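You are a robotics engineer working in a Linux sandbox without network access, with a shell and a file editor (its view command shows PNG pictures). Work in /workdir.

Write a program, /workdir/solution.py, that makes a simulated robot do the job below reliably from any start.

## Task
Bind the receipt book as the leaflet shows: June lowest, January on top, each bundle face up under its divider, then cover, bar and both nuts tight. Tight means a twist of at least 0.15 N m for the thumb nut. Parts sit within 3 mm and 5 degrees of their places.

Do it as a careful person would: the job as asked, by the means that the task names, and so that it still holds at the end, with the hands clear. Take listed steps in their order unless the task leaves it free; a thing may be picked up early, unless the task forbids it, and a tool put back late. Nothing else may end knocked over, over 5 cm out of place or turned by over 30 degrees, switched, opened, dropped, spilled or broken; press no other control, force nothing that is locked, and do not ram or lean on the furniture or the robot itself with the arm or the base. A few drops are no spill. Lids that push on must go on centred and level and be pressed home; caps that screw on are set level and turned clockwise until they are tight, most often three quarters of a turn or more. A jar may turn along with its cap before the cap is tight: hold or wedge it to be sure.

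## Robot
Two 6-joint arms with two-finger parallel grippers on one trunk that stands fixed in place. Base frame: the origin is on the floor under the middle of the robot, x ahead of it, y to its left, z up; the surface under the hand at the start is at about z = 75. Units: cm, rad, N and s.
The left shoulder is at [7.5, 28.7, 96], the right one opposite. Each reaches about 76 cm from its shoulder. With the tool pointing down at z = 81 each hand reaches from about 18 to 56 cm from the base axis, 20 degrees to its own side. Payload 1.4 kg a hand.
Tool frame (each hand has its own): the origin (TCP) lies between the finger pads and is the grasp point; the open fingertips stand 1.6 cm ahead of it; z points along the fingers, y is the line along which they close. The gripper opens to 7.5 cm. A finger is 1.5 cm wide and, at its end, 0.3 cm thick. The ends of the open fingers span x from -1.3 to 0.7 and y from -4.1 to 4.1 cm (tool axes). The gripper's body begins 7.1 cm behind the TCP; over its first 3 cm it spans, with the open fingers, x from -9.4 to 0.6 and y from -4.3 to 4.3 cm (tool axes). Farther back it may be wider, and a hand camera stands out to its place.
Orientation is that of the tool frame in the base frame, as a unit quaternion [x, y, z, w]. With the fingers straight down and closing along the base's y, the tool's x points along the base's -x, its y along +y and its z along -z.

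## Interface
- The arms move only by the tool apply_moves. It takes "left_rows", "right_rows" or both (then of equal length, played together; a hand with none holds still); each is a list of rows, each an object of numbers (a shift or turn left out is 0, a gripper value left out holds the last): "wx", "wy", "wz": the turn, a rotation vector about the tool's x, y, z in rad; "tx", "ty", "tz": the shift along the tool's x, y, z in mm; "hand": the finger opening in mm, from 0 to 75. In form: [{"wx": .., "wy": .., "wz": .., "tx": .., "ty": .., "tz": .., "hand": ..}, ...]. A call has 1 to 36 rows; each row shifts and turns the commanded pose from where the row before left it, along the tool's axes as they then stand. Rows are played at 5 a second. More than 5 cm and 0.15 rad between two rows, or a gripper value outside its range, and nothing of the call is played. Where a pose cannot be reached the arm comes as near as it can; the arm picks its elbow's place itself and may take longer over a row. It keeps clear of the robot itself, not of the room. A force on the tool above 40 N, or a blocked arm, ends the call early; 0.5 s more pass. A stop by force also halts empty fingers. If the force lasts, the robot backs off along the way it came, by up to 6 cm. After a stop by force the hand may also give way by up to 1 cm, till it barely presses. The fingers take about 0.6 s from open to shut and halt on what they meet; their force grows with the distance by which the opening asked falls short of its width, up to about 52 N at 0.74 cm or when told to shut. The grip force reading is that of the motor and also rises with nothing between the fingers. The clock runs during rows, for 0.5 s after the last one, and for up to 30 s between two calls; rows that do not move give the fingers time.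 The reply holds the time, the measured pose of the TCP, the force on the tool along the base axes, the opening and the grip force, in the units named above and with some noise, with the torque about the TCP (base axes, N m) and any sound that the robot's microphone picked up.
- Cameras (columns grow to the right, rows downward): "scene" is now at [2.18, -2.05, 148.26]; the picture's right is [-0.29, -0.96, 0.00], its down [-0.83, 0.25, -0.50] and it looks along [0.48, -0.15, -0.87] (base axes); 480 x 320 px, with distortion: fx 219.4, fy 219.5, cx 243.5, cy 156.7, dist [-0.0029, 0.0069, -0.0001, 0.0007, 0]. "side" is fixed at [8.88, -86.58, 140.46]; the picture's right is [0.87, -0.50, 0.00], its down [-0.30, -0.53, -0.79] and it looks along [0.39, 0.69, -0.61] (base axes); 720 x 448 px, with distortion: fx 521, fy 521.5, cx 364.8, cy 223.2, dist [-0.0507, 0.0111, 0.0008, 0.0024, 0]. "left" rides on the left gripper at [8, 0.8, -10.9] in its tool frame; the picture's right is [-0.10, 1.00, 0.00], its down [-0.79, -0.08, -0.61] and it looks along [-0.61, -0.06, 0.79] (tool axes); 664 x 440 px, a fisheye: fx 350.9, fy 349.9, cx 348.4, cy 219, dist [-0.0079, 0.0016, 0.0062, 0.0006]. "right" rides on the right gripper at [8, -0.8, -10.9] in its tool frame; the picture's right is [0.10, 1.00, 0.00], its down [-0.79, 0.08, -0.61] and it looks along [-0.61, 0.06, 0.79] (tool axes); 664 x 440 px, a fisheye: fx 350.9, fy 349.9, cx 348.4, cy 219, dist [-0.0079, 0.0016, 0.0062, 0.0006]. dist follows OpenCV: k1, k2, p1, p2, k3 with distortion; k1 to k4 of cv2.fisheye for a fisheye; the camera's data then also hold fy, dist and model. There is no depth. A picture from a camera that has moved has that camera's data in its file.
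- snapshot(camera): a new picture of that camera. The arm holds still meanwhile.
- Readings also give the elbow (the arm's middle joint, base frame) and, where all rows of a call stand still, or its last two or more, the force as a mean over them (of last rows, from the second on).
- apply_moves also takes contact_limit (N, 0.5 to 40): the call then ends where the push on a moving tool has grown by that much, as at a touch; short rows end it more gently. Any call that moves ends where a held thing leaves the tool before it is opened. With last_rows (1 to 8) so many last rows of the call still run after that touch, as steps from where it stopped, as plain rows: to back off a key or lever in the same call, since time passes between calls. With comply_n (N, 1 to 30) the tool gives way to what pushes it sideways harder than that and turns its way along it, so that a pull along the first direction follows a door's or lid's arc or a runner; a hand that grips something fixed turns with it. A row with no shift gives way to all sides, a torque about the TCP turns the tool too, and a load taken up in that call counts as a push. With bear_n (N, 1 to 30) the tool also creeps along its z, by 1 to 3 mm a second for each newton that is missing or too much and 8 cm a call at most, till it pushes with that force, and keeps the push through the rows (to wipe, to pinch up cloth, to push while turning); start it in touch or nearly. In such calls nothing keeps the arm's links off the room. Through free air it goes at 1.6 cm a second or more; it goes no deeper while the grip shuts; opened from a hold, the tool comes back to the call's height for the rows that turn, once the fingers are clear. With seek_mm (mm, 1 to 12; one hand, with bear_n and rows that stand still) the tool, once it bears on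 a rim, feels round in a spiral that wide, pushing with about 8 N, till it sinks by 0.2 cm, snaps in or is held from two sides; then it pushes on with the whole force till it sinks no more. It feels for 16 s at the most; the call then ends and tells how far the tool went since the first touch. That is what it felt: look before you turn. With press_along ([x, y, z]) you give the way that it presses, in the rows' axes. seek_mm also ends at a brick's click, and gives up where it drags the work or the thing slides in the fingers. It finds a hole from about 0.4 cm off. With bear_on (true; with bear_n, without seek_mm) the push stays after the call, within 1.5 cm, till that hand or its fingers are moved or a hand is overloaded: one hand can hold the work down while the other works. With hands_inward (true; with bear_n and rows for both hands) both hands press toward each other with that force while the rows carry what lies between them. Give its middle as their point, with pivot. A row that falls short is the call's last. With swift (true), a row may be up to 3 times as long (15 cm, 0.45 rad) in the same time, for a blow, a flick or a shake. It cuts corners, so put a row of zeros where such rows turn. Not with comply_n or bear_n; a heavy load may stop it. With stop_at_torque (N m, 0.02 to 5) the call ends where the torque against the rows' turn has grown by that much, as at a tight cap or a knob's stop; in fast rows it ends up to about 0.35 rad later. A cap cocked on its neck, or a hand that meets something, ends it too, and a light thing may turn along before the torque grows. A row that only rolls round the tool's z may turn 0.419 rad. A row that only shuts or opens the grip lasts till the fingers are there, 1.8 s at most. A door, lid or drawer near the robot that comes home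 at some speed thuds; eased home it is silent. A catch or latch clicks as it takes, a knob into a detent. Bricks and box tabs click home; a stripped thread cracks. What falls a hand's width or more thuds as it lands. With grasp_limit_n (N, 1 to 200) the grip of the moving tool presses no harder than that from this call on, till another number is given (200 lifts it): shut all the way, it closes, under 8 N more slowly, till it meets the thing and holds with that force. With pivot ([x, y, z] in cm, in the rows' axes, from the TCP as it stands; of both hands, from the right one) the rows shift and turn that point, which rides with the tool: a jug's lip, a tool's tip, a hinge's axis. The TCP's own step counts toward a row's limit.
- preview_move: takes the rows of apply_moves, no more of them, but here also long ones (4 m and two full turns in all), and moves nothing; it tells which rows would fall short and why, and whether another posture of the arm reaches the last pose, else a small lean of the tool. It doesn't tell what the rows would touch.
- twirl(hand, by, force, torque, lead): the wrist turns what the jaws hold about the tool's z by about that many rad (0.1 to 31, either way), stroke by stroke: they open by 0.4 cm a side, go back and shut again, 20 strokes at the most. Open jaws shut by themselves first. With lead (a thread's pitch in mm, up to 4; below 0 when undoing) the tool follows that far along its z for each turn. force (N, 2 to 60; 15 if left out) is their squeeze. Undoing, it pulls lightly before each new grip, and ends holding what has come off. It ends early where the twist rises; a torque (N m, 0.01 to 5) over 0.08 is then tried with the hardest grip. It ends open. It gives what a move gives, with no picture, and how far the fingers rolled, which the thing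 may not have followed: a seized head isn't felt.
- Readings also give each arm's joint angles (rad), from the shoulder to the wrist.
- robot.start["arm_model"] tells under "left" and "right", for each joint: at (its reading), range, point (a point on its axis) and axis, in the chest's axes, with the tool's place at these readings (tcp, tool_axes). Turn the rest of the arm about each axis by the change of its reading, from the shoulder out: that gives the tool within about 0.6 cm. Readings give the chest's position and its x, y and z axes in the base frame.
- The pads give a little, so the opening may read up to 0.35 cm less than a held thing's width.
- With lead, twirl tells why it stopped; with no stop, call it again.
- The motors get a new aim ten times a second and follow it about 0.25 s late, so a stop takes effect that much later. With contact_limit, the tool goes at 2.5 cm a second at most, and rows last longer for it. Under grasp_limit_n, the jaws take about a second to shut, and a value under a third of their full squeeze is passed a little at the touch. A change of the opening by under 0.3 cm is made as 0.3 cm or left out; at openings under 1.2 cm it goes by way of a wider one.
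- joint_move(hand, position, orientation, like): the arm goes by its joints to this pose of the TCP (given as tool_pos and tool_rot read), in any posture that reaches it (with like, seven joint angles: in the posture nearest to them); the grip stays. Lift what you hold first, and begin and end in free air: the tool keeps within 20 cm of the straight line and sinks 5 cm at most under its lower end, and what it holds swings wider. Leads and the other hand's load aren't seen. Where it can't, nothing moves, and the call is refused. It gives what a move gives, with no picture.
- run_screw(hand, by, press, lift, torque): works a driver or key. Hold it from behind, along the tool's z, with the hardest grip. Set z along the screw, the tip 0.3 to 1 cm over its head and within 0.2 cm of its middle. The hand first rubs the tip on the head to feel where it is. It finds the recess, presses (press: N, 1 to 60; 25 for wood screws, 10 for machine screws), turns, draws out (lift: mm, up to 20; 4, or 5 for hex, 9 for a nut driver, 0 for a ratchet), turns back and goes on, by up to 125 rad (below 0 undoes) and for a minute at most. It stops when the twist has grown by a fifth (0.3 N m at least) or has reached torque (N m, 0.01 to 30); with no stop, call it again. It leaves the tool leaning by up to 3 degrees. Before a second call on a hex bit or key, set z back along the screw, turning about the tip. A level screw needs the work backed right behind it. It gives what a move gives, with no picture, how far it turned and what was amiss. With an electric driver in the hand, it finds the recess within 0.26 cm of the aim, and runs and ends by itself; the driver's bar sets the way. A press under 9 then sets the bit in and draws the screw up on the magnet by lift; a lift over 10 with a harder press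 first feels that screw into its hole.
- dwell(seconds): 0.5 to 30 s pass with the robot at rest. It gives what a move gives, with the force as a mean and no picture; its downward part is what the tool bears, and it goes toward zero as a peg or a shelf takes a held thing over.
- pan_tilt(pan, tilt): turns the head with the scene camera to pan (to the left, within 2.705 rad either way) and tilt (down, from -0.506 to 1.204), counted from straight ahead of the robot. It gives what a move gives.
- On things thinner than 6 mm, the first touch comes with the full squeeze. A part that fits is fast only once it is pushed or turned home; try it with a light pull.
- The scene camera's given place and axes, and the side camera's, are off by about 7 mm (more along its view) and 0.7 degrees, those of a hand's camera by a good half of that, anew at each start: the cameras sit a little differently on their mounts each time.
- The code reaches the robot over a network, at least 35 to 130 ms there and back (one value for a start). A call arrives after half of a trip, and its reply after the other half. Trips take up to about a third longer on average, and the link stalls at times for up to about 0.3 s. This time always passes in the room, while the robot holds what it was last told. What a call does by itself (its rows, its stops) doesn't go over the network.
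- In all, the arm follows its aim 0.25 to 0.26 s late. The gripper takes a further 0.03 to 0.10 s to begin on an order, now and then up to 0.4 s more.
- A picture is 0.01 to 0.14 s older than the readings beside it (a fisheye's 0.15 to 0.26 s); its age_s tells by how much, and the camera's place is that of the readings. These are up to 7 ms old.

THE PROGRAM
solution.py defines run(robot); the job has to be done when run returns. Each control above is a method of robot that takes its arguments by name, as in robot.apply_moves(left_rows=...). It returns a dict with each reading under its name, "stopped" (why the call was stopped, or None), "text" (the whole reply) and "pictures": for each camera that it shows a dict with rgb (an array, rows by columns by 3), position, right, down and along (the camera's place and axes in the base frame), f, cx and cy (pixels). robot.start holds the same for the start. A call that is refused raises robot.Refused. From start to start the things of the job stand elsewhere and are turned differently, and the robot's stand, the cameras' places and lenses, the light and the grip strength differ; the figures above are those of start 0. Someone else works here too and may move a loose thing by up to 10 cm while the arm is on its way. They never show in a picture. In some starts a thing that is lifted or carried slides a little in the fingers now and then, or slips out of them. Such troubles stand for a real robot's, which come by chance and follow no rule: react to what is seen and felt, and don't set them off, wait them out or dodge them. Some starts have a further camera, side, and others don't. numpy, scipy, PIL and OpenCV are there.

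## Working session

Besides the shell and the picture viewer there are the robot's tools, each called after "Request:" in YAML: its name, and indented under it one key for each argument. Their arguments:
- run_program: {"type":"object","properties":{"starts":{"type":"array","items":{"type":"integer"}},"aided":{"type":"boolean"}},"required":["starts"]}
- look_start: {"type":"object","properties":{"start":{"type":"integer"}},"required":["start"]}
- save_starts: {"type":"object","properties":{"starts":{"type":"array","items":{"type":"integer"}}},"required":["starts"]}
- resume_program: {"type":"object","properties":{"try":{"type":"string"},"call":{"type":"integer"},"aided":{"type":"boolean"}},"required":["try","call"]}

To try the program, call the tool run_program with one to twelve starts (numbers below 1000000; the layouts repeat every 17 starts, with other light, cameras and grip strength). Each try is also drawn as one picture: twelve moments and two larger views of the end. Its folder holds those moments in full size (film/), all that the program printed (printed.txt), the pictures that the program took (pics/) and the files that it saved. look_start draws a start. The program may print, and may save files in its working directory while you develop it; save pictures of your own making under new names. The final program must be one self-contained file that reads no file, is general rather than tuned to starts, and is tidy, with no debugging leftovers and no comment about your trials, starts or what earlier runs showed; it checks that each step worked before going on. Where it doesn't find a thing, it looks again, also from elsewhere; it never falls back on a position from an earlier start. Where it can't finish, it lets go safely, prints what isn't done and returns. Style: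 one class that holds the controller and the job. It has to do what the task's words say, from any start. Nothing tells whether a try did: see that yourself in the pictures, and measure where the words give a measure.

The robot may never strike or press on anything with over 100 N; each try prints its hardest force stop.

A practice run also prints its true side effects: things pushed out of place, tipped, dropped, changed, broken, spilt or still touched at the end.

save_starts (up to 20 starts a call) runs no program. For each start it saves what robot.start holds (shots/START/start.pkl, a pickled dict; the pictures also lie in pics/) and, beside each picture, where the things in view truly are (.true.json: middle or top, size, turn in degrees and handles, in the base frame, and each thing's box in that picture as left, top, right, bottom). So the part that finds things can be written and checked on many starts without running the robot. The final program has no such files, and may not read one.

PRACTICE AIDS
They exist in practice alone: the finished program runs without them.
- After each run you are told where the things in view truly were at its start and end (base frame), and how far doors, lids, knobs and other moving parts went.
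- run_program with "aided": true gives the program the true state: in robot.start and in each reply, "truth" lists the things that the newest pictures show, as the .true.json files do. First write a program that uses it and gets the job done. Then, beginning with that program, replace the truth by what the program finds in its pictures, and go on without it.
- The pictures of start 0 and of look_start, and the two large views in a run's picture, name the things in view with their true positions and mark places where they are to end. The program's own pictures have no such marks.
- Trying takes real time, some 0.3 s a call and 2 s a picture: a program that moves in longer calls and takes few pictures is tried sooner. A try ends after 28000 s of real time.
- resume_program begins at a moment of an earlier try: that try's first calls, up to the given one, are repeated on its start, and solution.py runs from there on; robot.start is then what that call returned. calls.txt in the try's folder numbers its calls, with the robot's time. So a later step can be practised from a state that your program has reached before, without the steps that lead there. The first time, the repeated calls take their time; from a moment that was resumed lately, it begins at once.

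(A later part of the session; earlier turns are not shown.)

```bash
cd /workdir && cat -n src/d_job.py
```

```text
     1	
     2	    def recognise(self, view, thing, found):
     3	        """Whether what was found is this very thing, and face up."""
     4	        if not found or thing.name not in FACES + ["board"]:
     5	            return bool(found)
     6	        rivals = [name for name in FACES + ["board"] if name not in [t.name for t in self.stack[:-1]]]
     7	        own = likeness(view, found.pose, thing.name)
     8	        return own > 0.2 and own > max(likeness(view, found.pose, name) for name in rivals) - 0.1
     9	
    10	    def sweep(self, view, thing, heights):
    11	        """Looks through a whole view for the thing, however it is turned and whatever it lies on."""
    12	        turns = {"nut": [0.0], "bar": 0.05 * np.arange(-31, 32)}.get(thing.kind, 0.07 * np.arange(-45, 45))
    13	        others = [t for t in self.things.values() if t.name != thing.name and t.kind == thing.kind == "nut"]
    14	        best = None
    15	        for under in heights:
    16	            around = looked_at(view, under + SIZE[thing.kind][2])
    17	            for guess in detect(view, thing.kind, around, 20, turns, 12):
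    18	                found = best_fit(view, thing.kind, [guess.pose], ROUGH if thing.kind == "nut" else LOOSE, [(9, 5, 3, 2)])
    19	                if (found and found.seen > 0.7 and found.worst > 0.4 and found.quality > (best.quality if best else 0.75)
    20	                        and not any(apart(t.pose, found.pose) < 2 for t in others)
    21	                        and self.recognise(view, thing, found)):
    22	                    best = found
    23	        return best
    24	
    25	    def search(self, thing, heights=None):
    26	        """Looks for a thing where it last was, then over the whole desk; heights are what it may lie on."""
    27	        heights = heights or [DESK + 0.3, RISER, RISER + 1.2, BOOK + self.stack_height()]
    28	        x, y = self.things["board"].pose[:2, 3]
    29	        places = [(x + dx, y + side * dy) for side in ((1, -1) if thing.kind in ("nut", "bundle") else (-1, 1))
    30	                  for dy in (34, 14) for dx in (-11, 6)] + [(x - 14, y), (x + 6, y), (x - 4, y + 48), (x - 4, y - 48)]
    31	        if thing.pose is not None:
    32	            last = thing.pose[:2, 3]
    33	            places = [last] + sorted(places, key=lambda place: norm(place - last))
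    34	        for x, y in places:
    35	            arm = self.arms[int(y < 0)]
    36	            self.make_room(arm)
    37	            self.travel(arm, within_reach(arm, tool_at(max(x - 2, 27), y, 89, lean=min(0.05, (x - 29) / 25))))
    38	            found = self.sweep(self.look(arm), thing, heights)
    39	            if found:
    40	                thing.pose, thing.lost = found.pose, False
    41	                return
    42	        raise LookupError(f"the {thing.name} was not found")
    43	
    44	    # ------------------------------------------------------------ taking and putting
    45	
    46	    def stack_height(self):
    47	        return sum(SIZE[thing.kind][2] for thing in self.stack if thing.kind != "nut")
    48	
    49	    def ways_to_carry(self, kind, source, target, awkward):
    50	        """The arms and grips that can take a thing at the source and bring it to the target."""
    51	        for lean in LEANS:
    52	            for arm in sorted(self.arms, key=lambda arm: apart(arm.base, source)):
    53	                start, end = facing(arm, kind, source), facing(arm, kind, target)
    54	                for grip in (grip_for(kind, lean), grip_for(kind, lean, np.pi))[:1 if kind == "nut" else 2]:
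    55	                    if (reaches(arm, end @ grip, start @ grip, at(z=3) @ start @ grip)
    56	                            and (awkward or clear_of_book(inv(self.things["board"].pose) @ start @ grip))):
    57	                        yield arm, grip
    58	
    59	    def ways_to_book(self, thing, source, awkward):
    60	        """As above for the book. Only awkward ways lean the hand far or leave it little room to turn a nut."""
    61	        hover = self.things["board"].pose @ on_posts(thing, POST_HEIGHT + 1.0)
    62	        for arm, grip in self.ways_to_carry(thing.kind, source, hover, awkward):
    63	            nut = thing.kind == "nut"
    64	            room = np.ptp(turning_range(arm, facing(arm, "nut", hover), grip)) if nut else np.inf
    65	            if room > 1.0 and (awkward or room > 2.0 and lean_of(grip) < np.radians(30 if nut else 22)):
    66	                yield arm, grip
    67	
    68	    def plan(self, thing):
    69	        """The arm, grip and spot for the thing's next move: to the book, or to a spot from which that works."""
    70	        kind, board = thing.kind, self.things["board"]
    71	        spots = sorted(self.free_spots, key=lambda spot: apart(spot, board.pose @ at(-8)))
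    72	        spots += [level(board.pose @ at(-16, y), DESK) for y in (0, 2, -2) if kind in ("bundle", "nut")]
    73	        spots = [spot @ at(z=SIZE[kind][2]) for spot in spots
    74	                 if not any(in_the_way(spot, kind, other) for other in self.things.values())]
    75	        moves = [(awkward, spot) for awkward in (False, True) for spot in [None] + spots]
    76	        if in_the_way(board.pose, "board", thing):
    77	            moves.sort(key=lambda move: move[1] is None)
    78	        for awkward, spot in moves:
    79	            for arm, grip in self.ways_to_book(thing, thing.pose if spot is None else spot, awkward):
    80	                if spot is None:
    81	                    return arm, grip, None
    82	                for arm, grip in self.ways_to_carry(kind, thing.pose, spot, awkward):
    83	                    if clear_of_book(inv(board.pose) @ facing(arm, kind, spot) @ grip):
    84	                        return arm, grip, facing(arm, kind, spot)
    85	                break
    86	        raise LookupError(f"the {thing.name} is out of reach")
    87	
    88	    def inspect(self, arm, thing, grip):
    89	        """Looks at the thing from just above its grip; tells whether it lies where it was expected."""
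    90	        goal = at(z=5.0) @ thing.pose @ grip
    91	        hidden = max(0.0, 18.0 - (goal @ arm.mount)[0, 3])
    92	        self.make_room(arm)
    93	        for shift in (at(hidden), at(hidden + 2, 2, 3)):
    94	            self.travel(arm, within_reach(arm, shift @ goal @ pose_of([0, 0, 0, 0, 0.04 * hidden, 0])))
    95	            self.open(arm)
    96	            view = self.look(arm)
    97	            found = locate(view, thing.kind, thing.pose, spread=ROUGH if tilt_of(thing.pose) < 0.01 else LOOSE)
    98	            if self.recognise(view, thing, found):
    99	                thing.pose = level(found.pose) if tilt_of(found.pose) < 0.04 else found.pose
   100	                for top in np.add([DESK, TRAY, RISER], SIZE[thing.kind][2]):
   101	                    if abs(thing.pose[2, 3] - top) < (0.4 if thing.kind == "nut" else 0.15):
   102	                        thing.pose = slid_to(view, thing.pose, top)
   103	                return True
   104	        return False
   105	
   106	    def pick(self, arm, thing, grip):
   107	        goal = thing.pose @ grip
   108	        self.move(arm, at(z=3.2) @ goal, pace=1.5)
   109	        self.sink(arm, at(z=1.3) @ goal, 1.2, 0.2)
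   110	        self.move(arm, goal, pace=0.5, free=False)
   111	        self.shut(arm, GRIP_FORCE[thing.kind])
   112	        arm.holds, arm.grip = thing, at(z=(self.tool(arm) - goal)[2, 3]) @ grip
   113	        if abs(arm.gap - SIZE[thing.kind][1]) > 0.6:
   114	            raise RuntimeError(f"the fingers missed the {thing.name}")
   115	        self.move(arm, at(z=4.0) @ goal, pace=1.0)
   116	
   117	    def look_at_held(self, arm):
   118	        """Measures how the thing sits in the fingers."""
   119	        view, thing, best = self.look(arm), arm.holds, None
   120	        nut = thing.kind == "nut"
   121	        for pitch, rise in product([0] if nut else [0, 0.1, -0.1, 0.2, -0.2, 0.35, -0.35], (0, 0.35, -0.35)):
   122	            expected = self.tool(arm) @ inv(arm.grip) @ pose_of([0, 0, rise, 0, pitch, 0])
   123	            found = locate(view, thing.kind, expected, 2.0, AT_HEIGHT if nut else HELD)
   124	            if found and (not best or found.quality > best.quality + 0.05):
   125	                best = found
   126	            if best and (nut or best.quality > 0.78 and best.worst > 0.2):
   127	                break
   128	        if not best:
   129	            raise RuntimeError(f"the {thing.name} does not sit right in the fingers")
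   130	        self.dbg = best
   131	        thing.pose, arm.grip = best.pose, inv(best.pose) @ self.tool(arm)
   132	        return view
   133	
   134	    def put_down(self, arm, spot):
   135	        thing = arm.holds
   136	        self.travel(arm, at(z=3.0) @ spot @ arm.grip)
   137	        with suppress(RuntimeError):
   138	            self.look_at_held(arm)
   139	        self.sink(arm, at(z=0.7) @ spot @ arm.grip, 1.2, 0.2)
   140	        self.move(arm, spot @ arm.grip, pace=0.5, free=False)
   141	        self.open(arm, min(7.5, SIZE[thing.kind][1] + 1.7))
   142	        thing.pose = spot
   143	        self.move(arm, at(z=4.0) @ spot @ arm.grip, pace=1.5)
   144	
   145	    # ------------------------------------------------------------ the book
   146	
   147	    def fit_posts(self, view, book, above, spread, which=(0, 1)):
   148	        """The book's pose by what shows of these posts above the given height."""
   149	        groups = edges("posts", carry(inv(book), view.pose[:3, 3]))
   150	        shape = [(name, group[group[:, 2] > above]) for k, (name, group) in enumerate(groups)
   151	                 if k // 2 in which and group[:, 2].max() > above]
   152	        fits = [fit(view, shape, book @ at(x, y), spread, (3, 2), book) for x in (-0.1, 0.1) for y in (-0.12, 0, 0.12)]
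   153	        return max(fits, key=lambda f: f.quality + f.matched.mean() - 0.03 * f.strain)
   154	
   155	    def top_of_book(self):
   156	        """What the book shows from above, and its place in the book's frame."""
   157	        top, barred = [self.things["board"], *self.stack[:len(FACES)]][-1], len(self.stack) > len(FACES)
   158	        seat = at(z=self.stack_height() - barred * SIZE["bar"][2])
   159	        return Record(name=top.name, kind="barred" if barred else top.kind, pose=self.things["board"].pose @ seat), seat
   160	
   161	    def see_book(self, arm, view):
   162	        """Measures the book by its top part and the posts; tells whether both are as expected."""
   163	        top, seat = self.top_of_book()
   164	        found = locate(view, top.kind, top.pose, 2.0, ROUGH)
   165	        if not found or abs((found.pose - top.pose)[2, 3]) > 0.7 or tilt_of(found.pose) > 0.05:
   166	            return False
   167	        book = slid_to(view, level(found.pose), BOOK + seat[2, 3]) @ inv(seat)
   168	        bare = (0,) if len(self.stack) > len(FACES) + 1 else (0, 1)
   169	        posts = self.fit_posts(view, book, self.stack_height() + 0.1, (0.25, 0.2, 0.1, 0.001, 0.001, 0.015), bare)
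   170	        self.dbg = found, posts
   171	        if posts.quality < 0.35:
   172	            return False
   173	        self.things["board"].pose, self.book_seen_by = posts.pose, arm
   174	        return True
   175	
   176	    def look_at_book(self, arm, lean):
   177	        board = self.things["board"]
   178	        for attempt, shift in enumerate([at(-2.5), at(-4, 0, 3), at(-3, -2, 2)] * 2):
   179	            if attempt == 3:
   180	                top, seat = self.top_of_book()
   181	                self.search(top, [top.pose[2, 3] - SIZE[top.kind][2]])
   182	                board.pose = level(top.pose @ inv(seat), BOOK)
   183	            height = max(POST_HEIGHT + 2.7, self.stack_height() + 5.5)
   184	            self.make_room(arm)
   185	            self.travel(arm, within_reach(arm, shift @ board.pose @ tool_at(z=height, lean=min(lean, 0.25))))
   186	            self.open(arm)
   187	            if self.see_book(arm, self.look(arm)):
   188	                return
   189	        raise RuntimeError("the book is not as it was left")
   190	
   191	    def thread(self, arm, on_tips):
   192	        """Brings the held thing over the posts and a little way down them; on_tips is its pose as it meets them."""
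   193	        thing = arm.holds
   194	
   195	        def over_tips(height, x=0.0, y=0.0):
   196	            return at(x, y, height) @ on_tips @ arm.grip
   197	
   198	        def depth():
   199	            return (over_tips(0) - self.tool(arm))[2, 3]
   200	
   201	        for x, y in np.array(PECKS) * (0.6 if thing.kind == "nut" else 1.0):
   202	            self.sink(arm, over_tips(0.35, x, y), 0.9, 0.07)
   203	            self.note(arm, 'hover', x, y)
   204	            self.move(arm, over_tips(-1.0, x, y), pace=0.2, free=False)
   205	            self.note(arm, 'down', x, y)
   206	            if thing.kind == "nut" and depth() < 0.3:
   207	                arm.grip = at(z=-depth()) @ arm.grip
   208	                self.look_at_held(arm)
   209	            for radius in (0.13, 0.26):
   210	                if depth() < 0.45:
   211	                    ring = [*arc(x, y, 0, radius, count=8)[[*range(8), 0], :2], (x, y)]
   212	                    self.move(arm, *[over_tips(-1.0, *place) for place in ring], pace=0.15, free=False)
   213	                    self.note(arm, 'stirred', x, y)
   214	            if depth() > 0.45:
   215	                return
   216	            self.move(arm, over_tips(1.5), pace=1.0, free=False)
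   217	            self.look_at_held(arm)
   218	        raise RuntimeError(f"the {thing.name} did not go onto the posts")
   219	
   220	    def lay_on_stack(self, arm):
   221	        """Threads the held part, checks that the posts stand through it and lets it down."""
   222	        thing, book, height = arm.holds, self.things["board"].pose, self.stack_height()
   223	
   224	        def down_to(underside):
   225	            return book @ on_posts(thing, underside) @ arm.grip
   226	
   227	        self.travel(arm, down_to(POST_HEIGHT + 1.5))
   228	        self.look_at_held(arm)
   229	        self.thread(arm, book @ on_posts(thing, POST_HEIGHT))
   230	        self.move(arm, down_to(max(POST_HEIGHT - 1.7, height + 0.5)), pace=0.4, free=False)
   231	        view = self.look_at_held(arm)
   232	        holes = carry(inv(book) @ thing.pose @ inv(on_posts(thing, 0)), np.c_[POSTS, [0, 0]])[:, 2].max()
   233	        posts = self.fit_posts(view, book, min(holes + SIZE[thing.kind][2], POST_HEIGHT - 0.5), (0.15, 0.15, 0.1, 0.002, 0.002, 0.02))
   234	        log('   threaded %.2f' % (holes - POST_HEIGHT), 'posts q %.2f' % posts.quality, show(inv(book) @ posts.pose))
   235	        if holes > POST_HEIGHT - 0.45 or posts.quality < 0.3:
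   236	            raise RuntimeError(f"the {thing.name} is not on both posts")
   237	        tips = carry(arm.grip, [(x, y, FINGERTIP) for x in (-0.5, 0.6) for y in (-arm.gap / 2, arm.gap / 2)])
   238	        under = height + max(0.05, 0.1 - tips[:, 2].min() - SIZE[thing.kind][2])
   239	        while not clear_of_posts(on_posts(thing, under) @ arm.grip):
   240	            under += 0.1
   241	        if holes - under > 1.5:
   242	            self.move(arm, down_to(under + 0.7), pace=0.6)
   243	        self.move(arm, down_to(under), pace=0.4, free=False)
   244	        self.open(arm, SIZE[thing.kind][1] + 1.4)
   245	        self.stack.append(thing)
   246	        self.move(arm, down_to(max(under + 2.0, POST_HEIGHT + 0.8)), pace=1.5)
   247	        self.look_at_book(arm, lean_of(arm.grip))
   248	
   249	    # ------------------------------------------------------------ the nuts
   250	
   251	    def set_nut(self, arm):
   252	        """Sets the held nut on its post and leaves it there, down at the thread."""
   253	        nut, board = arm.holds, self.things["board"]
   254	        post = facing(arm, "nut", board.pose @ on_posts(nut, POST_HEIGHT))
   255	        low, high = turning_range(arm, post, arm.grip)
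   256	        turn = at(yaw=yaw_of(post) + np.clip(-yaw_of(post), low + 0.15, high - 0.15))
   257	        self.travel(arm, at(*post[:3, 3] + 1.6 * UP) @ turn @ arm.grip)
   258	        view = self.look_at_held(arm)
   259	        tip = self.fit_posts(view, board.pose, self.stack_height() + 0.1, (0.1, 0.1, 0.01, 0.001, 0.001, 0.001),
   260	                             [int(nut.name == "far nut")])
   261	        log('   tip q %.2f' % tip.quality, show(inv(board.pose) @ tip.pose))
   262	        on_tip = at(*(board.pose @ on_posts(nut, POST_HEIGHT))[:3, 3]) @ turn
   263	        self.thread(arm, on_tip)
   264	        self.open(arm, NUT_OPENING)
   265	        nut.pose = facing(arm, "nut", board.pose @ on_posts(nut, self.stack_height() + 0.15))
   266	        self.stack.append(nut)
   267	
   268	    def see_nut(self, arm, nut):
   269	        """Corrects the place of a nut on its post, across the line of sight."""
   270	        view = self.look(arm)
   271	        found = locate(view, "nut", nut.pose, 1.5, LYING)
   272	        if found:
   273	            shift, sight = (found.pose - nut.pose)[:3, 3], (nut.pose - view.pose)[:3, 3]
   274	            across = np.cross(UP, sight) / norm(sight[:2])
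   275	            log('   nut seen', shift, 'across %.2f' % (shift @ across), 'q %.2f' % found.quality)
   276	            nut.pose = at(*across * (shift @ across)) @ nut.pose
   277	        return bool(found)
   278	
   279	    def stroke(self, arm, nut, grip, start, end, final):
   280	        """Turns the nut clockwise, bearing down so that the book stays put; tells whether the twist stopped it."""
   281	        force, press, spin, torque = (200, 3.0, 0.02, 0.3) if final else (30, 1.8, 0.08, 0.15)
   282	
   283	        def held(turn, depth=0.0):
   284	            return nut.pose @ at(z=-depth, yaw=turn) @ grip
   285	
   286	        def turned():
   287	            return yaw_of(inv(nut.pose) @ self.tool(arm))
   288	
   289	        self.move(arm, *map(held, np.linspace(turned(), start, 12)))
   290	        seen = self.see_nut(arm, nut)
   291	        self.move(arm, held(start))
   292	        self.shut(arm, force)
   293	        if abs(arm.gap - SIZE["nut"][1]) > 0.6:
   294	            raise RuntimeError(f"the fingers missed the {nut.name}")
   295	        self.move(arm, held(start, press), pace=0.6, free=False)
   296	        self.note2(arm, nut, grip, 'pressed')
   297	        rows = self.rows_to(arm, [held(turn, press) for turn in np.linspace(start, end, 12)], 1.0, spin)
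   298	        stopped = self.play(arm, rows, False, stop_at_torque=torque)
   299	        self.note2(arm, nut, grip, 'turned')
   300	        self.move(arm, held(turned()), pace=0.6, free=False)
   301	        self.open(arm, NUT_OPENING)
   302	        if not (self.see_nut(arm, nut) or seen):
   303	            raise RuntimeError(f"the {nut.name} is not to be seen on its post")
   304	        return bool(stopped)
   305	
   306	    def tighten(self, arm, nut):
   307	        """Runs the nut down stroke by stroke till it resists, then till it stands the full twist."""
   308	        grip = grip_for("nut", lean_of(arm.grip))
   309	        low, high = turning_range(arm, nut.pose, grip)
   310	        start = min(high - 0.1, max(1.2, low + 2.5))
   311	        if norm((self.tool(arm) - nut.pose @ grip)[:3, 3]) > 1.5:
   312	            self.travel(arm, at(z=3) @ nut.pose @ grip)
   313	            self.open(arm, NUT_OPENING)
   314	            self.move(arm, nut.pose @ grip, pace=1.0)
   315	        for _ in range(24):
   316	            if self.stroke(arm, nut, grip, start, max(low + 0.1, start - 2.4), False):
   317	                if self.stroke(arm, nut, grip, 0.3, -0.3, True):
   318	                    self.move(arm, at(z=4) @ self.tool(arm), pace=1.0)
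   319	                    return
   320	        raise RuntimeError(f"the {nut.name} does not get tight")
   321	
   322	    def fetch(self, thing):
   323	        """Takes the thing up with a hand that reaches the book, passing it on by way of a free spot if need be."""
   324	        for _ in range(8):
   325	            arm, grip, spot = self.plan(thing)
   326	            log('==', thing.name, arm.side, 'lean %.0f' % np.degrees(np.arcsin(grip[0, 2])), 'relay' if spot is not None else '')
   327	            if spot is None and self.book_seen_by is not arm:
   328	                self.look_at_book(arm, lean_of(grip))
   329	            expected = thing.pose = facing(arm, thing.kind, thing.pose)
   330	            if not self.inspect(arm, thing, grip):
   331	                self.search(thing)
   332	            elif apart(expected, thing.pose) < 1.0 and reaches(arm, thing.pose @ grip):
   333	                thing.origin = thing.pose
   334	                self.pick(arm, thing, grip)
   335	                left = thing.origin @ at(z=-SIZE[thing.kind][2])
   336	                if thing.name in FACES and abs(left[2, 3] - RISER) < 0.3 and all(apart(left, s) > 3 for s in self.free_spots):
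   337	                    self.free_spots.append(level(left, RISER))
   338	                if spot is None:
   339	                    return arm
   340	                self.put_down(arm, spot)
   341	        raise RuntimeError(f"the {thing.name} could not be taken")
   342	
   343	    def let_go(self):
   344	        """Gets both hands free and up; what a hand still holds goes back to where it came from."""
   345	        for arm in self.arms:
   346	            thing = arm.holds
   347	            if thing:
   348	                self.play(arm, [{}], False)
   349	                thing.pose, thing.lost = self.tool(arm) @ inv(arm.grip), True
   350	                if abs(arm.gap - SIZE[thing.kind][1]) < 0.6:
   351	                    self.move(arm, at(z=max(0.5, CRUISE - self.tool(arm)[2, 3])) @ self.tool(arm), pace=0.6, free=False)
   352	                    self.put_down(arm, thing.origin)
   353	                    thing.lost = False
   354	            self.open(arm)
   355	            if self.tool(arm)[2, 3] < CRUISE - 1:
   356	                self.move(arm, at(z=CRUISE - self.tool(arm)[2, 3]) @ self.tool(arm), pace=1.0, free=False)
   357	
   358	    def add(self, name):
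   359	        """Puts the next thing onto the book, starting over when a step does not work."""
   360	        thing = self.things.setdefault(name, Record(name=name, kind=name.split()[-1], pose=None, lost=True))
   361	        for _ in range(6):
   362	            try:
   363	                if thing.lost:
   364	                    self.search(thing)
   365	                    seat = self.things["board"].pose @ on_posts(thing, self.stack_height())
   366	                    if thing.kind != "nut" and (abs(vector_of(inv(seat) @ thing.pose)) < [0.6, 0.4, 0.7, 0.06, 0.06, 0.06]).all():
   367	                        self.stack.append(thing)
   368	                if thing not in self.stack:
   369	                    arm = self.fetch(thing)
   370	                    (self.set_nut if thing.kind == "nut" else self.lay_on_stack)(arm)
   371	                if thing.kind == "nut":
   372	                    self.tighten(arm, thing)
   373	                return
   374	            except RuntimeError as trouble:
   375	                log('TROUBLE', trouble)
   376	                self.book_seen_by = None
   377	                self.let_go()
   378	        raise RuntimeError(f"the {name} could not be put in place")
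   379	
   380	    def do_job(self):
   381	        try:
   382	            self.survey()
   383	            for name in ORDER:
   384	                self.add(name)
   385	                self.done.append(name)
   386	        except (RuntimeError, LookupError, self.robot.Refused) as trouble:
   387	            print(f"Stopped: {trouble}. Not done: {', '.join(name for name in ORDER if name not in self.done)}.")
   388	            with suppress(RuntimeError, self.robot.Refused):
   389	                self.let_go()
   390	        for arm in self.arms:
   391	            with suppress(RuntimeError, self.robot.Refused):
   392	                self.park(arm)
   393	
   394	
   395	def run(robot):
   396	    Binder(robot).do_job()
```

```bash
cd /workdir && cat src/dev.py src/hooks.py src/m_stack.py src/m_nut.py tools/ev.py tools/sum.sh tools/ed.py; ls runs | tail -20
```

```text
# ======================= development wrapper =======================
import pickle, os, sys, traceback, time
np.set_printoptions(linewidth=200, suppress=True, precision=2)
COL = dict(purple='June', blue='May', green='April', yellow='March', orange='February', pink='January')
def conv(ts):
    out = {}
    for t in ts:
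        n = t['name']; k = [k for k in ('bundle', 'divider', 'cover', 'bar', 'board', 'nut') if k in n]
        if not k or 'centre' not in t: continue
        k = k[0]; name = (COL[n.split()[0]] + ' ' + k) if k in ('bundle', 'divider') else k
        P = at(t['centre'][0], t['centre'][1], 75.7 if k == 'board' else t['foot_top_z'][1], np.radians(t.get('yaw', -90) + 90))
        out[name] = P @ at(0.6 if k == 'divider' else 0.55) if k in ('divider', 'board') else P
    return out
LOG = None; EV = []
def log(*a):
    global LOG
    if LOG is None: LOG = open('log.txt', 'w')
    print('[%d %.0f]' % (W.n, W.t), *a, file=LOG, flush=True)
class Wrap:
    def __init__(s, r):
        s.r = r; s.start = r.start; s.Refused = r.Refused; s.n = 0; s.t = 0; s.rec = []; s.truth = conv(r.start.get('truth', [])); s.last = r.start
    def __getattr__(s, k):
        f = getattr(s.r, k)
        def call(**kw):
            d = f(**kw); s.n += 1; s.t = d.get('time_s', s.t); s.truth.update(conv(d.get('truth', [])))
            e = {a: b for a, b in d.items() if a not in ('pictures', 'text') and (a != 'truth' or k == 'snapshot')}
            if k != 'apply_moves' or d['stopped']: e['text'] = d['text'][:1500]
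            e['pictures'] = {c: {a: b for a, b in p.items() if a != 'rgb'} for c, p in d.get('pictures', {}).items()}
            s.rec.append((k, kw, e))
            if 'left_tool_pos' in d: s.last = d
            odd = [(a, d[a]) for a in d if a not in s.start and a not in ('truth', 'every row is in reach', 'taken') and 'mean' not in a and 'allow a turn' not in a]
            if d.get('stopped') or odd: log('  !', k, d.get('stopped'), str(odd)[:300])
            return d
        return call
def err(name, P):
    if name not in W.truth: return ''
    v = vector_of(inv(W.truth[name]) @ P); return 'err ' + show(v)
def show(v):
    v = vector_of(v) if np.ndim(v) == 2 else v
    return '%.1f,%.1f,%.1fmm %.1f,%.1f,%.1fdeg' % (*(v[:3] * 10), *np.degrees(v[3:]))
def hook(name, after=None, before=None):
    f = getattr(Binder, name)
    def g(s, *a, **k):
        if before: before(s, *a, **k)
        r = f(s, *a, **k)
        if after: after(s, r, *a, **k)
        return r
    setattr(Binder, name, g)
def checkpoint(s, tag):
    os.makedirs('state', exist_ok=True)
    pickle.dump({k: v for k, v in vars(s).items() if k not in ('robot', 'views')}, open('state/%04d_%s.pkl' % (W.n, tag.replace(' ', '_')), 'wb'))
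def surveyed(s, r):
    for a in s.arms: log(a.side, 'errors/spread', (a.errors - ERROR_MEAN) / ERROR_SPREAD)
    log('missing', [n for n in ORDER if n not in s.things])
    if 'board' in W.truth:
        G = W.truth['board'] @ inv(s.things['board'].pose)
        log('gauge', err('board', s.things['board'].pose), 'wrong', [(n, err(n, G @ t.pose)) for n, t in s.things.items() if n in W.truth and t.pose is not None and apart(G @ t.pose, W.truth[n]) > .4])
    checkpoint(s, 'survey')
hook('survey', surveyed)
def resumed(W, f):
    b = Binder.__new__(Binder); vars(b).update(pickle.load(open(f, 'rb'))); b.robot = W; return b
def run(robot):
    global W
    W = Wrap(robot)
    try:
        main(W)
    except Exception:
        log(traceback.format_exc()); print(traceback.format_exc().splitlines()[-1])
    pickle.dump(EV, open('ev.pkl', 'wb'))
    pickle.dump(({k: ({c: {a: b for a, b in p.items() if a != 'rgb'} for c, p in v.items()} if k == 'pictures' else v) for k, v in robot.start.items()}, W.rec), open('rec.pkl', 'wb'))
def _book(s, r, arm, view):
    if r:
        f, p = s.dbg; log('   book', arm.side, 'top q %.2f w %.2f posts q %.2f w %.2f' % (f.quality, f.worst, p.quality, p.worst), 'top-in-book', show(inv(p.pose) @ f.pose), '|', show(p.pose))
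        EV.append(dict(ev='book', n=W.n, pose=view.pose, book=p.pose, top=f.pose, tool=s.tool(arm), gap=arm.gap, side=arm.side, stack=[t.name for t in s.stack], truth=dict(W.truth)))
    else: log('   book NOT SEEN')
hook('see_book', _book)
hook('inspect', lambda s, r, arm, t, g: log('   inspect', r, show(inv(s.was) @ t.pose)), lambda s, arm, t, g: setattr(s, 'was', t.pose))
hook('shut', lambda s, r, arm, f: log('   shut', arm.gap, W.last[arm.side + '_grasp_force']))
hook('pick', None, lambda s, arm, t, g: setattr(s, 'g0', g))
def _held(s, view, arm):
    log('   held', show(s.g0 @ inv(arm.grip)), 'gap', arm.gap, 'q %.2f w %.2f' % (s.dbg.quality, s.dbg.worst))
    EV.append(dict(ev='held', n=W.n, pose=view.pose, name=arm.holds.name, tool=s.tool(arm), grip=arm.grip, g0=s.g0, gap=arm.gap, side=arm.side, truth=dict(W.truth)))
hook('look_at_held', _held)
hook('search', lambda s, r, t: log('   searched', t.name, show(t.pose)))
hook('add', None, lambda s, n: checkpoint(s, n))
def _note(s, arm, tag, x=0, y=0):
    t = arm.holds; seat = on_posts(t, POST_HEIGHT)
    est = inv(s.things['board'].pose @ seat) @ s.tool(arm) @ inv(arm.grip); tr = ''
    if tag == 'hover' and W.truth:
        v = s.look(arm); k = 'nut' if t.kind == 'nut' else t.name
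        if k in W.truth: tr = 'true ' + show(inv(W.truth['board'] @ seat) @ W.truth[k])
        EV.append(dict(ev='hover', n=W.n, pose=v.pose, name=t.name, tool=s.tool(arm), grip=arm.grip, gap=arm.gap, side=arm.side, est=est, truth=dict(W.truth)))
    else: EV.append(dict(ev=tag, n=W.n, name=t.name, est=est))
    log('   ' + tag, '(%.2f %.2f)' % (x, y), show(est), 'F', arm.force, tr)
Binder.note = _note
def _note2(s, arm, nut, grip, tag):
    raw = ''
    if tag == 'turned' and W.truth:
        tq = arm.torque; W.snapshot(camera=arm.side)
        raw = [(q['centre'], q['yaw'], q['tilt']) for q in W.rec[-1][2].get('truth', []) if 'nut' in q['name'] or 'bar' in q['name']]
    log('   ' + tag, show(inv(nut.pose) @ s.tool(arm) @ inv(grip)), arm.force, arm.torque, arm.gap, raw)
Binder.note2 = _note2
hook('tighten', None, lambda s, arm, n: checkpoint(s, 'tighten'))
def main(W):
    Binder(W).do_job(); log('END')
def main(W):
    s = resumed(W, '/workdir/runs/012_start7/state/0077_hover.pkl'); arm = s.arms[0]
    t, book = arm.holds, s.things['board'].pose; lo, hi = -.75, 1.65; arm.grip = grip_for('nut', .2094)
    tip = book @ on_posts(t, POST_HEIGHT)
    def over(h, turn=hi, x=0, y=0): return facing(arm, 'nut', at(x, y, h) @ tip) @ at(yaw=turn) @ arm.grip
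    def height(): return (s.tool(arm) @ inv(arm.grip) - tip)[2, 3]
    def tell(tag, touch=None):
        v = s.look(arm)
        if touch is not None:
            P = s.tool(arm) @ inv(arm.grip); P[2, 3] -= touch * height()
            f = locate(v, 'nut', P, 1.0, (.5, .5, .01, .001, .001, .001)); arm.grip = inv(f.pose) @ s.tool(arm); log('  grip', show(s.g0 @ inv(arm.grip)), f.quality)
        est = inv(tip) @ s.tool(arm) @ inv(arm.grip)
        raw = [(q['centre'][:2] if 'board' in q['name'] else '', q['yaw'], q['tilt']) for q in W.rec[-1][2].get('truth', []) if 'nut' in q['name'] or 'board' in q['name']]
        log(tag, 'est', show(est).split()[0], 'true', show(inv(W.truth['board'] @ on_posts(t, POST_HEIGHT)) @ W.truth['nut']).split()[0], raw, arm.force, arm.torque, arm.gap)
    def down(x=0, y=0):
        s.move(arm, over(1.3), pace=.5, free=False); s.sink(arm, over(.35, hi, x, y), .9, .06); s.move(arm, over(-.8, hi, x, y), pace=.2, free=False)
    tell('hover', 0); down(.25); tell('down off', 1)
    down(); tell('A direct')
    down(.15); tell('B before')
    s.move(arm, *[over(-.8, hi, .15 + a / 50 * np.cos(a), a / 50 * np.sin(a)) for a in np.arange(0, 19, .5)], pace=.12, free=False); tell('B spiral')
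    down(0, .25); tell('C before')
    along = s.tool(arm)[:3, :3].T @ -UP
    s.play(arm, [{}] * 10, False, bear_n=10, seek_mm=5, press_along=along.tolist()); log(W.last['text'][-400:]); tell('C seek')
    if height() > -.1: return
    arm.command, arm.aim, arm.trim = read_pose(arm, arm.angles), arm.angles, 0 * arm.trim
    for k in range(4):
        h = height()
        s.move(arm, *[over(h - .6, a) for a in np.linspace(hi, lo, 12)], free=False); tell('stroke')
        h = height(); s.move(arm, over(h, lo), free=False)
        s.open(arm, 4.0); s.move(arm, *[over(h, a) for a in np.linspace(lo, hi, 12)]); tell('open')
        s.shut(arm, 10)
        if arm.gap < 2: return
import sys; sys.path.insert(0,'/workdir/tools')
from replay import *
G=code(); globals().update({k:v for k,v in G.items() if not k.startswith('__') and k not in('log','run')})
def events(run):
    F=Fake('/workdir/runs/'+run); EV=pickle.load(open(F.run+'/ev.pkl','rb'))
    for e in EV:
        if 'pose' in e:
            i=max(k for k in F.files if k<e['n']); (c,p),=F.rec[i][2]['pictures'].items()
            v=make_view(dict(p,rgb=cv2.imread(F.files[i])[...,::-1].copy())); v.pose=e['pose']; e['file']=F.files[i]
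            e['view']=without(v,[carry(e['tool'],h) for h in gripper_hulls(e['gap'])]+[PLATE])
        yield e
import re
_F={}
def view_at(run,n):
    """view of the last snapshot at or before call n"""
    if run not in _F:
        F=Fake('/workdir/runs/'+run); _F[run]=F,pickle.load(open(sorted(glob.glob(F.run+'/state/*'))[-1],'rb'))
    F,st=_F[run]; i=max(k for k in F.files if k<n); (c,p),=F.rec[i][2]['pictures'].items(); arm=st['arms'][c=='right']; e=F.rec[i-1][2]
    a=np.array(e[c+'_joint angles'])[JOINTS]; P=read_pose(arm,a); P[:3,3]=e[c+'_tool_pos']; a=solve_angles(arm,P,a,read_pose,-.01)[0]
    v=make_view(dict(p,rgb=cv2.imread(F.files[i])[...,::-1].copy())); T=true_pose(arm,a); v.pose=T@camera_mount(arm); v.tool=T; v.arm=arm; v.angles=a; v.truth=conv(F.rec[i][2].get('truth',[])); v.gap=e[c+'_finger_gap']
    return without(v,[carry(T,h) for h in gripper_hulls(v.gap)]+[PLATE])
def lines(run,pat): return [(int(re.match(r'\[(\d+)',l).group(1)),l.strip()) for l in open('/workdir/runs/%s/log.txt'%run) if re.search(pat,l) and l[0]=='[']
#!/bin/bash
# compact summary of runs
for d in "$@"; do echo "--- $d"; awk '/==/{printf " |%s%s%s",substr($4,1,3),substr($5,1,1),($NF=="relay"?">":"")} / down \(/{printf " D"} /stirred/{printf "s"} /threaded/{printf " q%s",substr($7,3)} /NOT SEEN/{printf " NS"} /inspect False/{printf " IF"} /searched/{printf " se"} / turned /{printf "t"} /torque/{printf "!"} /TROUBLE/{printf " <%s %s>",$1,(/left the tool/?"SLIP":substr($0,index($0,"TROUBLE")+12,45))} /Error/{printf " %s",$0} /END/{printf " END%s",$2}' /workdir/runs/$d/log.txt; echo; done
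class Ed:
    def __init__(s,f): s.f='/workdir/src/'+f; s.s=open(s.f).read()
    def __call__(s,a,b):
        assert s.s.count(a)==1,(s.s.count(a),a); s.s=s.s.replace(a,b); open(s.f,'w').write(s.s)
    def span(s,a,b,new):
        assert s.s.count(a)==1,(s.s.count(a),a); i=s.s.index(a); j=s.s.index(b,i+1) if b else len(s.s); s.s=s.s[:i]+new+s.s[j:]; open(s.f,'w').write(s.s)
008_start7
009_start0
009_start13
009_start2
009_start7
010_start13
011_start0
011_start13
011_start16
011_start6
011_start7
011_start8
012_start0
012_start13
012_start7
013_start7
014_start1
014_start2
014_start24
014_start8
```

```bash
cd /workdir && cat tools/replay.py tools/mont.py; cd runs; ../tools/sum.sh 014_*; grep -n -A60 '== far nut' 014_start24/log.txt | cut -c1-220 | head -40; tail -12 014_start24/log.txt | cut -c1-250; ls 014_start24/pics | tail -30
```

```text
"""replay a run's replies offline: G,W = load(run)"""
import sys,os,pickle,glob,cv2,numpy as np
def code():
    G={'__name__':'sol'}
    t=''.join(open('/workdir/src/%s.py'%f).read() for f in('a_core','b_map','c_job','d_job','dev','hooks')); p='/tmp/all%d.py'%os.getpid(); open(p,'w').write(t); exec(compile(t,p,'exec'),G)
    return G
class Fake:
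    class Refused(Exception): pass
    def __init__(s,run):
        s.run=run; s.start,s.rec=pickle.load(open(run+'/rec.pkl','rb')); s.i=0
        fs=sorted(glob.glob(run+'/pics/*.png'),key=lambda f:int(os.path.basename(f).split('_')[0]))
        idx=[i for i,r in enumerate(s.rec) if r[0]=='snapshot']; s.files=dict(zip(idx,fs[-len(idx):]))
        for c,p in s.start.get('pictures',{}).items():
            im=cv2.imread(run+'/pics/000_%s.png'%c)
            if im is not None: p['rgb']=im[...,::-1].copy()
    def __getattr__(s,k):
        def call(**kw):
            while s.rec[s.i][0]!=k:
                if k!='snapshot':
                    if k=='preview_move': return {'stopped':None,'text':'every row is in reach','every row is in reach':''}
                    return s.lastmove
                s.i+=1
            d=dict(s.rec[s.i][2]); s.i+=1; d.setdefault('text','')
            d['pictures']={c:dict(p,rgb=cv2.imread(s.files[s.i-1])[...,::-1].copy()) for c,p in d['pictures'].items()}
            if k=='apply_moves': s.lastmove=d
            return d
        return call
def load(run):
    G=code(); G['LOG']=sys.stdout; G['W']=G['Wrap'](Fake('/workdir/runs/'+run)); G['checkpoint']=lambda *a:None
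    return G,G['W']
def draw(v,fits,sc=1):
    im=v.rgb.copy(); im[v.clear==0]=im[v.clear==0]//4*3+np.uint8([0,0,50]); im=cv2.resize(im,None,fx=sc,fy=sc,interpolation=cv2.INTER_CUBIC)
    for f in fits:
        if f is None: continue
        for p,m,s in zip(f.pixels,f.matched,f.vis):
            if s: cv2.circle(im,tuple(np.int32((p+.5)*sc*8-4)),7,(0,255,0) if m else (255,0,0),-1,cv2.LINE_AA,3)
        cv2.putText(im,'%.2f'%f.quality,tuple(np.int32(f.pixels.mean(0)*sc-[15,0])),0,0.45,(0,90,255),2)
    return np.ascontiguousarray(im[...,::-1])
def sheet(ims,nc,f):
    ims=list(ims)+[ims[0]*0]*(-len(ims)%nc); cv2.imwrite('/workdir/v/'+f,np.vstack([np.hstack(ims[i:i+nc]) for i in range(0,len(ims),nc)]))
import sys
from PIL import Image, ImageDraw
out=sys.argv[1]; nc=int(sys.argv[2]); sc=float(sys.argv[3]); fs=sys.argv[4:]
ims=[Image.open(f).convert('RGB') for f in fs]
w=int(max(i.width for i in ims)*sc);h=int(max(i.height for i in ims)*sc)
W=Image.new('RGB',(w*nc,h*((len(ims)+nc-1)//nc)))
for k,(i,f) in enumerate(zip(ims,fs)):
    i=i.resize((int(i.width*sc),int(i.height*sc)),Image.LANCZOS); ImageDraw.Draw(i).text((3,3),f.split('/')[-1],fill=(255,255,0))
    W.paste(i,(w*(k%nc),h*(k//nc)))
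W.save(out)
--- 014_start1
 |Junb D q75 |Jund D q75 |Mayb Dss Dss D q75 |Mayd Ds q75 |Aprb D q79 |Aprd D q78 |Marb> |Marb Ds q75 |Mard D q85 |Febb D q80 |Febd D q88 |Janb> <[470 SLIP> se |Janb> |Janb D q80 |Jand D q83 |covr D q79 se |barr D q65 se |farn> |farn Dtttt <[748 fingers missed the far nut>tttttttttttttttttttttttt <[1042 far nut does not get tight>tttttttttttttttttttttttt <[1335 far nut does not get tight> <[1347 fingers missed the far nut> <[1357 fingers missed the far nut> <[1369 fingers missed the far nut> END1571]
--- 014_start2
 |Junb D q90 |Jund D q75 |Mayb D q75 |Mayd D q72 |Aprb D q75 |Aprd D q81 |Marb D q84 |Mard D q77 |Febb D q79 |Febd D q72 |Janb D q75 |Jand D q61 se |covr D q66 se |barr D q70 se |farn> |farn IF se |farn> |farn IF se |farn IF se |farn <[755 SLIP> se |farn Dt <[807 far nut is not to be seen on its post>t <[824 far nut is not to be seen on its post>t <[841 far nut is not to be seen on its post>t <[858 far nut is not to be seen on its post>tt <[884 far nut is not to be seen on its post> END1150]
--- 014_start24
 |Junb D q79 |Jund D q66 |Mayb D q70 |Mayd D q82 |Aprb D q75 |Aprd D q67 |Marb D q83 |Mard D q72 |Febb D q75 |Febd D q83 |Janb D q82 |Jand D q75 |covr D q64 se |barr D q62 se |farn Dss Dttttttttttttttttt!t!t END1142]
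--- 014_start8
 |Junb D q71 |Jund D <[127 June divider does not sit right in the finger> |Jund D q82 |Mayb D q67 |Mayd D q69 |Aprb Dss Dss D q71 |Aprd D q72 |Marb D q67 |Mard D q75 |Febb D q70 |Febd Ds q75 |Janb D q75 |Jand D q68 se |covr D q66 se |barr> |barl <[688 fingers missed the bar> se |barl <[710 fingers missed the bar> se |barr <[730 fingers missed the bar> se |barl <[750 fingers missed the bar> se |barr <[774 fingers missed the bar> se |barl <[798 fingers missed the bar> END1058]
143:[568 680] == far nut left lean 12 
144-[571 684]    book left top q 0.86 w 0.50 posts q 0.72 w 0.69 top-in-book 0.4,1.1,70.9mm -0.1,0.2,0.4deg | 362.6,-21.0,757.4mm 0.0,-0.0,0.2deg
145-[574 688]    inspect True 3.6,-0.2,-5.8mm 0.0,0.0,-0.0deg
146-[581 700]    shut 2.35 16.1
147-[585 706]    held 4.8,-0.5,1.1mm 0.0,0.0,0.0deg gap 2.35 q 0.77 w 0.62
148-[585 706]    tip q 0.81 0.1,-0.6,0.0mm 0.0,0.0,-0.0deg
149-[591 710]    hover (0.00 0.00) -0.4,-0.1,3.3mm 0.2,0.1,-0.3deg F [ 0.1  0.1 -0.3] true -2.5,-0.0,5.0mm 0.0,0.0,-16.0deg
150-[592 712]    down (0.00 0.00) -0.1,-0.2,-2.1mm -0.0,-0.1,-0.1deg F [ 0.1 -0.1  5.6] 
151-[594 713]    held 2.6,-0.4,3.2mm -0.0,-0.0,-0.0deg gap 2.35 q 0.78 w 0.50
152-[595 716]    stirred (0.00 0.00) -2.4,-0.1,0.1mm -0.3,-0.1,-0.5deg F [-0.9  1.7  2.4] 
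153-[596 719]    stirred (0.00 0.00) -1.0,1.1,0.0mm -0.2,0.2,-0.4deg F [0.9 0.3 4.9] 
154-[599 722]    held 2.6,-0.6,3.2mm -0.0,-0.1,-0.0deg gap 2.35 q 0.78 w 0.50
155-[605 726]    hover (0.09 0.00) 0.7,0.0,3.6mm 0.1,-0.1,-0.1deg F [-0.5 -1.2  0.3] true -0.5,-0.0,3.0mm 0.0,0.0,-16.0deg
156-[606 729]    down (0.09 0.00) 0.7,0.8,-8.6mm -0.0,0.1,-0.3deg F [0.7 0.1 2.3] 
157-[610 733]    nut seen [0.04 0.12 0.2 ] across 0.06 q 0.97
158-[612 735]    shut 2.38 27.4
159-[613 737]    pressed -0.7,0.6,-2.4mm -0.0,-0.1,88.6deg [ 0.8 -1.1  8.2] [ 0.19  0.16 -0.02] 2.38 
160-[615 744]    turned -0.4,-0.4,-2.5mm 0.2,-0.6,-36.3deg [-1.   1.3  6. ] [-0.01  0.07 -0.04] 2.38 [([36.0, -0.1, 83.0], -89.0, 0), ([40.0, -0.1, 84.2], 130.0, 0)]
161-[619 747]    nut seen [-0.12 -0.11  0.1 ] across -0.13 q 0.93
162-[622 753]    nut seen [0.21 0.21 0.17] across 0.01 q 0.98
163-[624 755]    shut 2.4 28.6
164-[625 757]    pressed -0.1,0.5,-3.2mm -0.3,-0.0,88.8deg [-0.2 -1.   8.3] [0.15 0.   0.04] 2.4 
165-[627 763]    turned -1.5,2.0,-3.7mm 0.3,-0.2,-36.8deg [-1.9  1.5  5.1] [-0.04  0.01  0.01] 2.38 [([36.0, -0.1, 83.0], -89.0, 0), ([40.0, -0.1, 84.2], 2.0, 0)]
166-[631 766]    nut seen [-0.03  0.07  0.07] across -0.03 q 0.83
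167-[634 772]    nut seen [0.17 0.37 0.14] across 0.17 q 0.97
168-[636 775]    shut 2.4 28.9
169-[637 776]    pressed 0.2,0.4,-2.8mm -0.1,-0.3,88.9deg [0.2 0.7 8. ] [0.05 0.04 0.01] 2.4 
170-[639 782]    turned -1.6,2.7,-3.5mm 0.3,-0.1,-36.5deg [0.2 1.1 6. ] [-0.03 -0.01  0.03] 2.4 [([36.0, 0.0, 83.0], -88.0, 0), ([40.0, 0.1, 84.2], -123.0, 0)]
171-[643 785]    nut seen [0.06 0.09 0.07] across 0.07 q 0.84
172-[646 791]    nut seen [0.19 0.37 0.14] across 0.15 q 0.98
173-[648 794]    shut 2.4 28.9
174-[649 795]    pressed -0.1,0.6,-1.2mm -0.2,-0.4,88.9deg [-0.3  0.1  8.5] [ 0.1  -0.01  0.01] 2.4 
175-[651 802]    turned -1.5,2.7,-1.9mm 0.6,-0.0,-36.4deg [-0.1  0.3  4.6] [-0.03  0.08 -0.02] 2.38 [([35.9, 0.1, 83.0], -88.0, 0), ([39.9, 0.2, 84.2], 110.0, 0)]
176-[655 805]    nut seen [ 0.07 -0.01  0.04] across 0.06 q 0.93
177-[658 810]    nut seen [0.17 0.17 0.15] across 0.01 q 0.98
178-[660 813]    shut 2.4 28.2
179-[661 814]    pressed -0.1,0.7,-1.0mm -0.1,-0.0,88.6deg [ 0.4  0.8 11.8] [0.07 0.04 0.04] 2.4 
180-[663 821]    turned -1.9,2.2,-2.1mm 0.5,0.1,-36.4deg [-1.4  1.4  7.8] [-0.02 -0.04  0.01] 2.35 [([36.0, 0.1, 83.0], -88.0, 0), ([39.9, 0.2, 84.1], -8.0, 0)]
181-[667 824]    nut seen [ 0.01 -0.08  0.05] across -0.00 q 0.83
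182-[670 830]    nut seen [0.23 0.18 0.1 ] across -0.02 q 0.97
[816 1071]    shut 2.35 28.5
[817 1072]    pressed 0.1,-0.5,-0.9mm -0.3,-0.3,89.0deg [-0.8 -1.5  9.7] [ 0.01 -0.1   0.03] 2.33 
[818 1077]   ! apply_moves stopped in row 13 (left hand): the torque grew by the amount asked; the commanded pose is now the measured one [('stopped in row 13 (left hand)', 'the torque grew by the amount asked; the commanded pose is now the measured 
[819 1077]    turned -1.7,0.8,-0.5mm -0.1,-0.3,43.5deg [-0.5 -0.1 -0.6] [-0.05  0.   -0.04] 2.35 [([36.0, 0.4, 82.8], -87.0, 1), ([39.9, 0.5, 83.8], -102.0, 0)]
[823 1080]    nut seen [ 0.04  0.16 -0.06] across 0.16 q 0.85
[826 1082]    nut seen [-0.01  0.03 -0.08] across 0.02 q 0.83
[828 1084]    shut 2.33 60.1
[829 1086]    pressed -1.0,-0.5,-0.1mm -0.2,-0.6,16.8deg [-0.6  1.  14.2] [ 0.14 -0.03 -0.03] 2.33 
[830 1089]   ! apply_moves stopped in row 11 (left hand): the torque grew by the amount asked; the commanded pose is now the measured one [('stopped in row 11 (left hand)', 'the torque grew by the amount asked; the commanded pose is now the measured 
[831 1089]    turned 0.2,1.7,0.4mm -0.1,-1.2,10.3deg [-1.8  0.   2.6] [ 0.02 -0.1  -0.05] 2.28 [([36.0, 0.4, 82.8], -87.0, 1), ([40.0, 0.5, 83.8], -103.0, 0)]
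[835 1092]    nut seen [-0.01  0.02 -0.07] across 0.01 q 0.85
[877 1142] END
881_left.json
881_left.png
886_left.json
886_left.png
890_left.json
890_left.png
894_left.json
894_left.png
897_left.json
897_left.png
900_left.json
900_left.png
904_left.json
904_left.png
908_right.json
908_right.png
911_right.json
911_right.png
914_right.json
914_right.png
917_right.json
917_right.png
920_right.json
920_right.png
923_right.json
923_right.png
927_left.json
927_left.png
931_right.json
931_right.png
```

View /workdir/start0/pics/000_side.png

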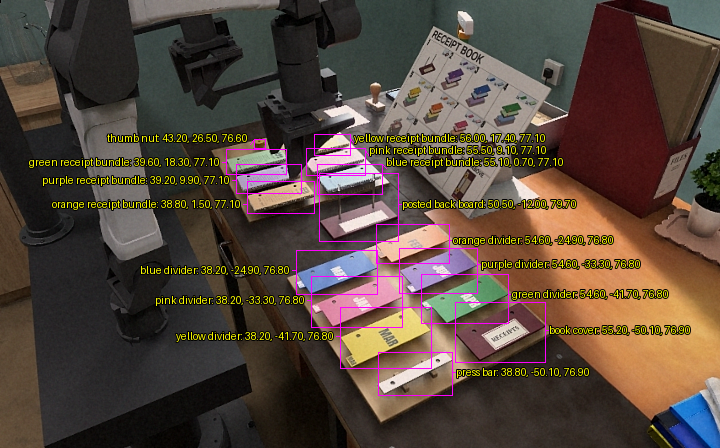

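```bash
cd /workdir && P=runs/014_start24/pics; python tools/mont.py v/a.png 3 0.75 $P/886_left.png $P/890_left.png $P/894_left.png $P/897_left.png $P/900_left.png $P/927_left.png
```

```text
(no output)
```

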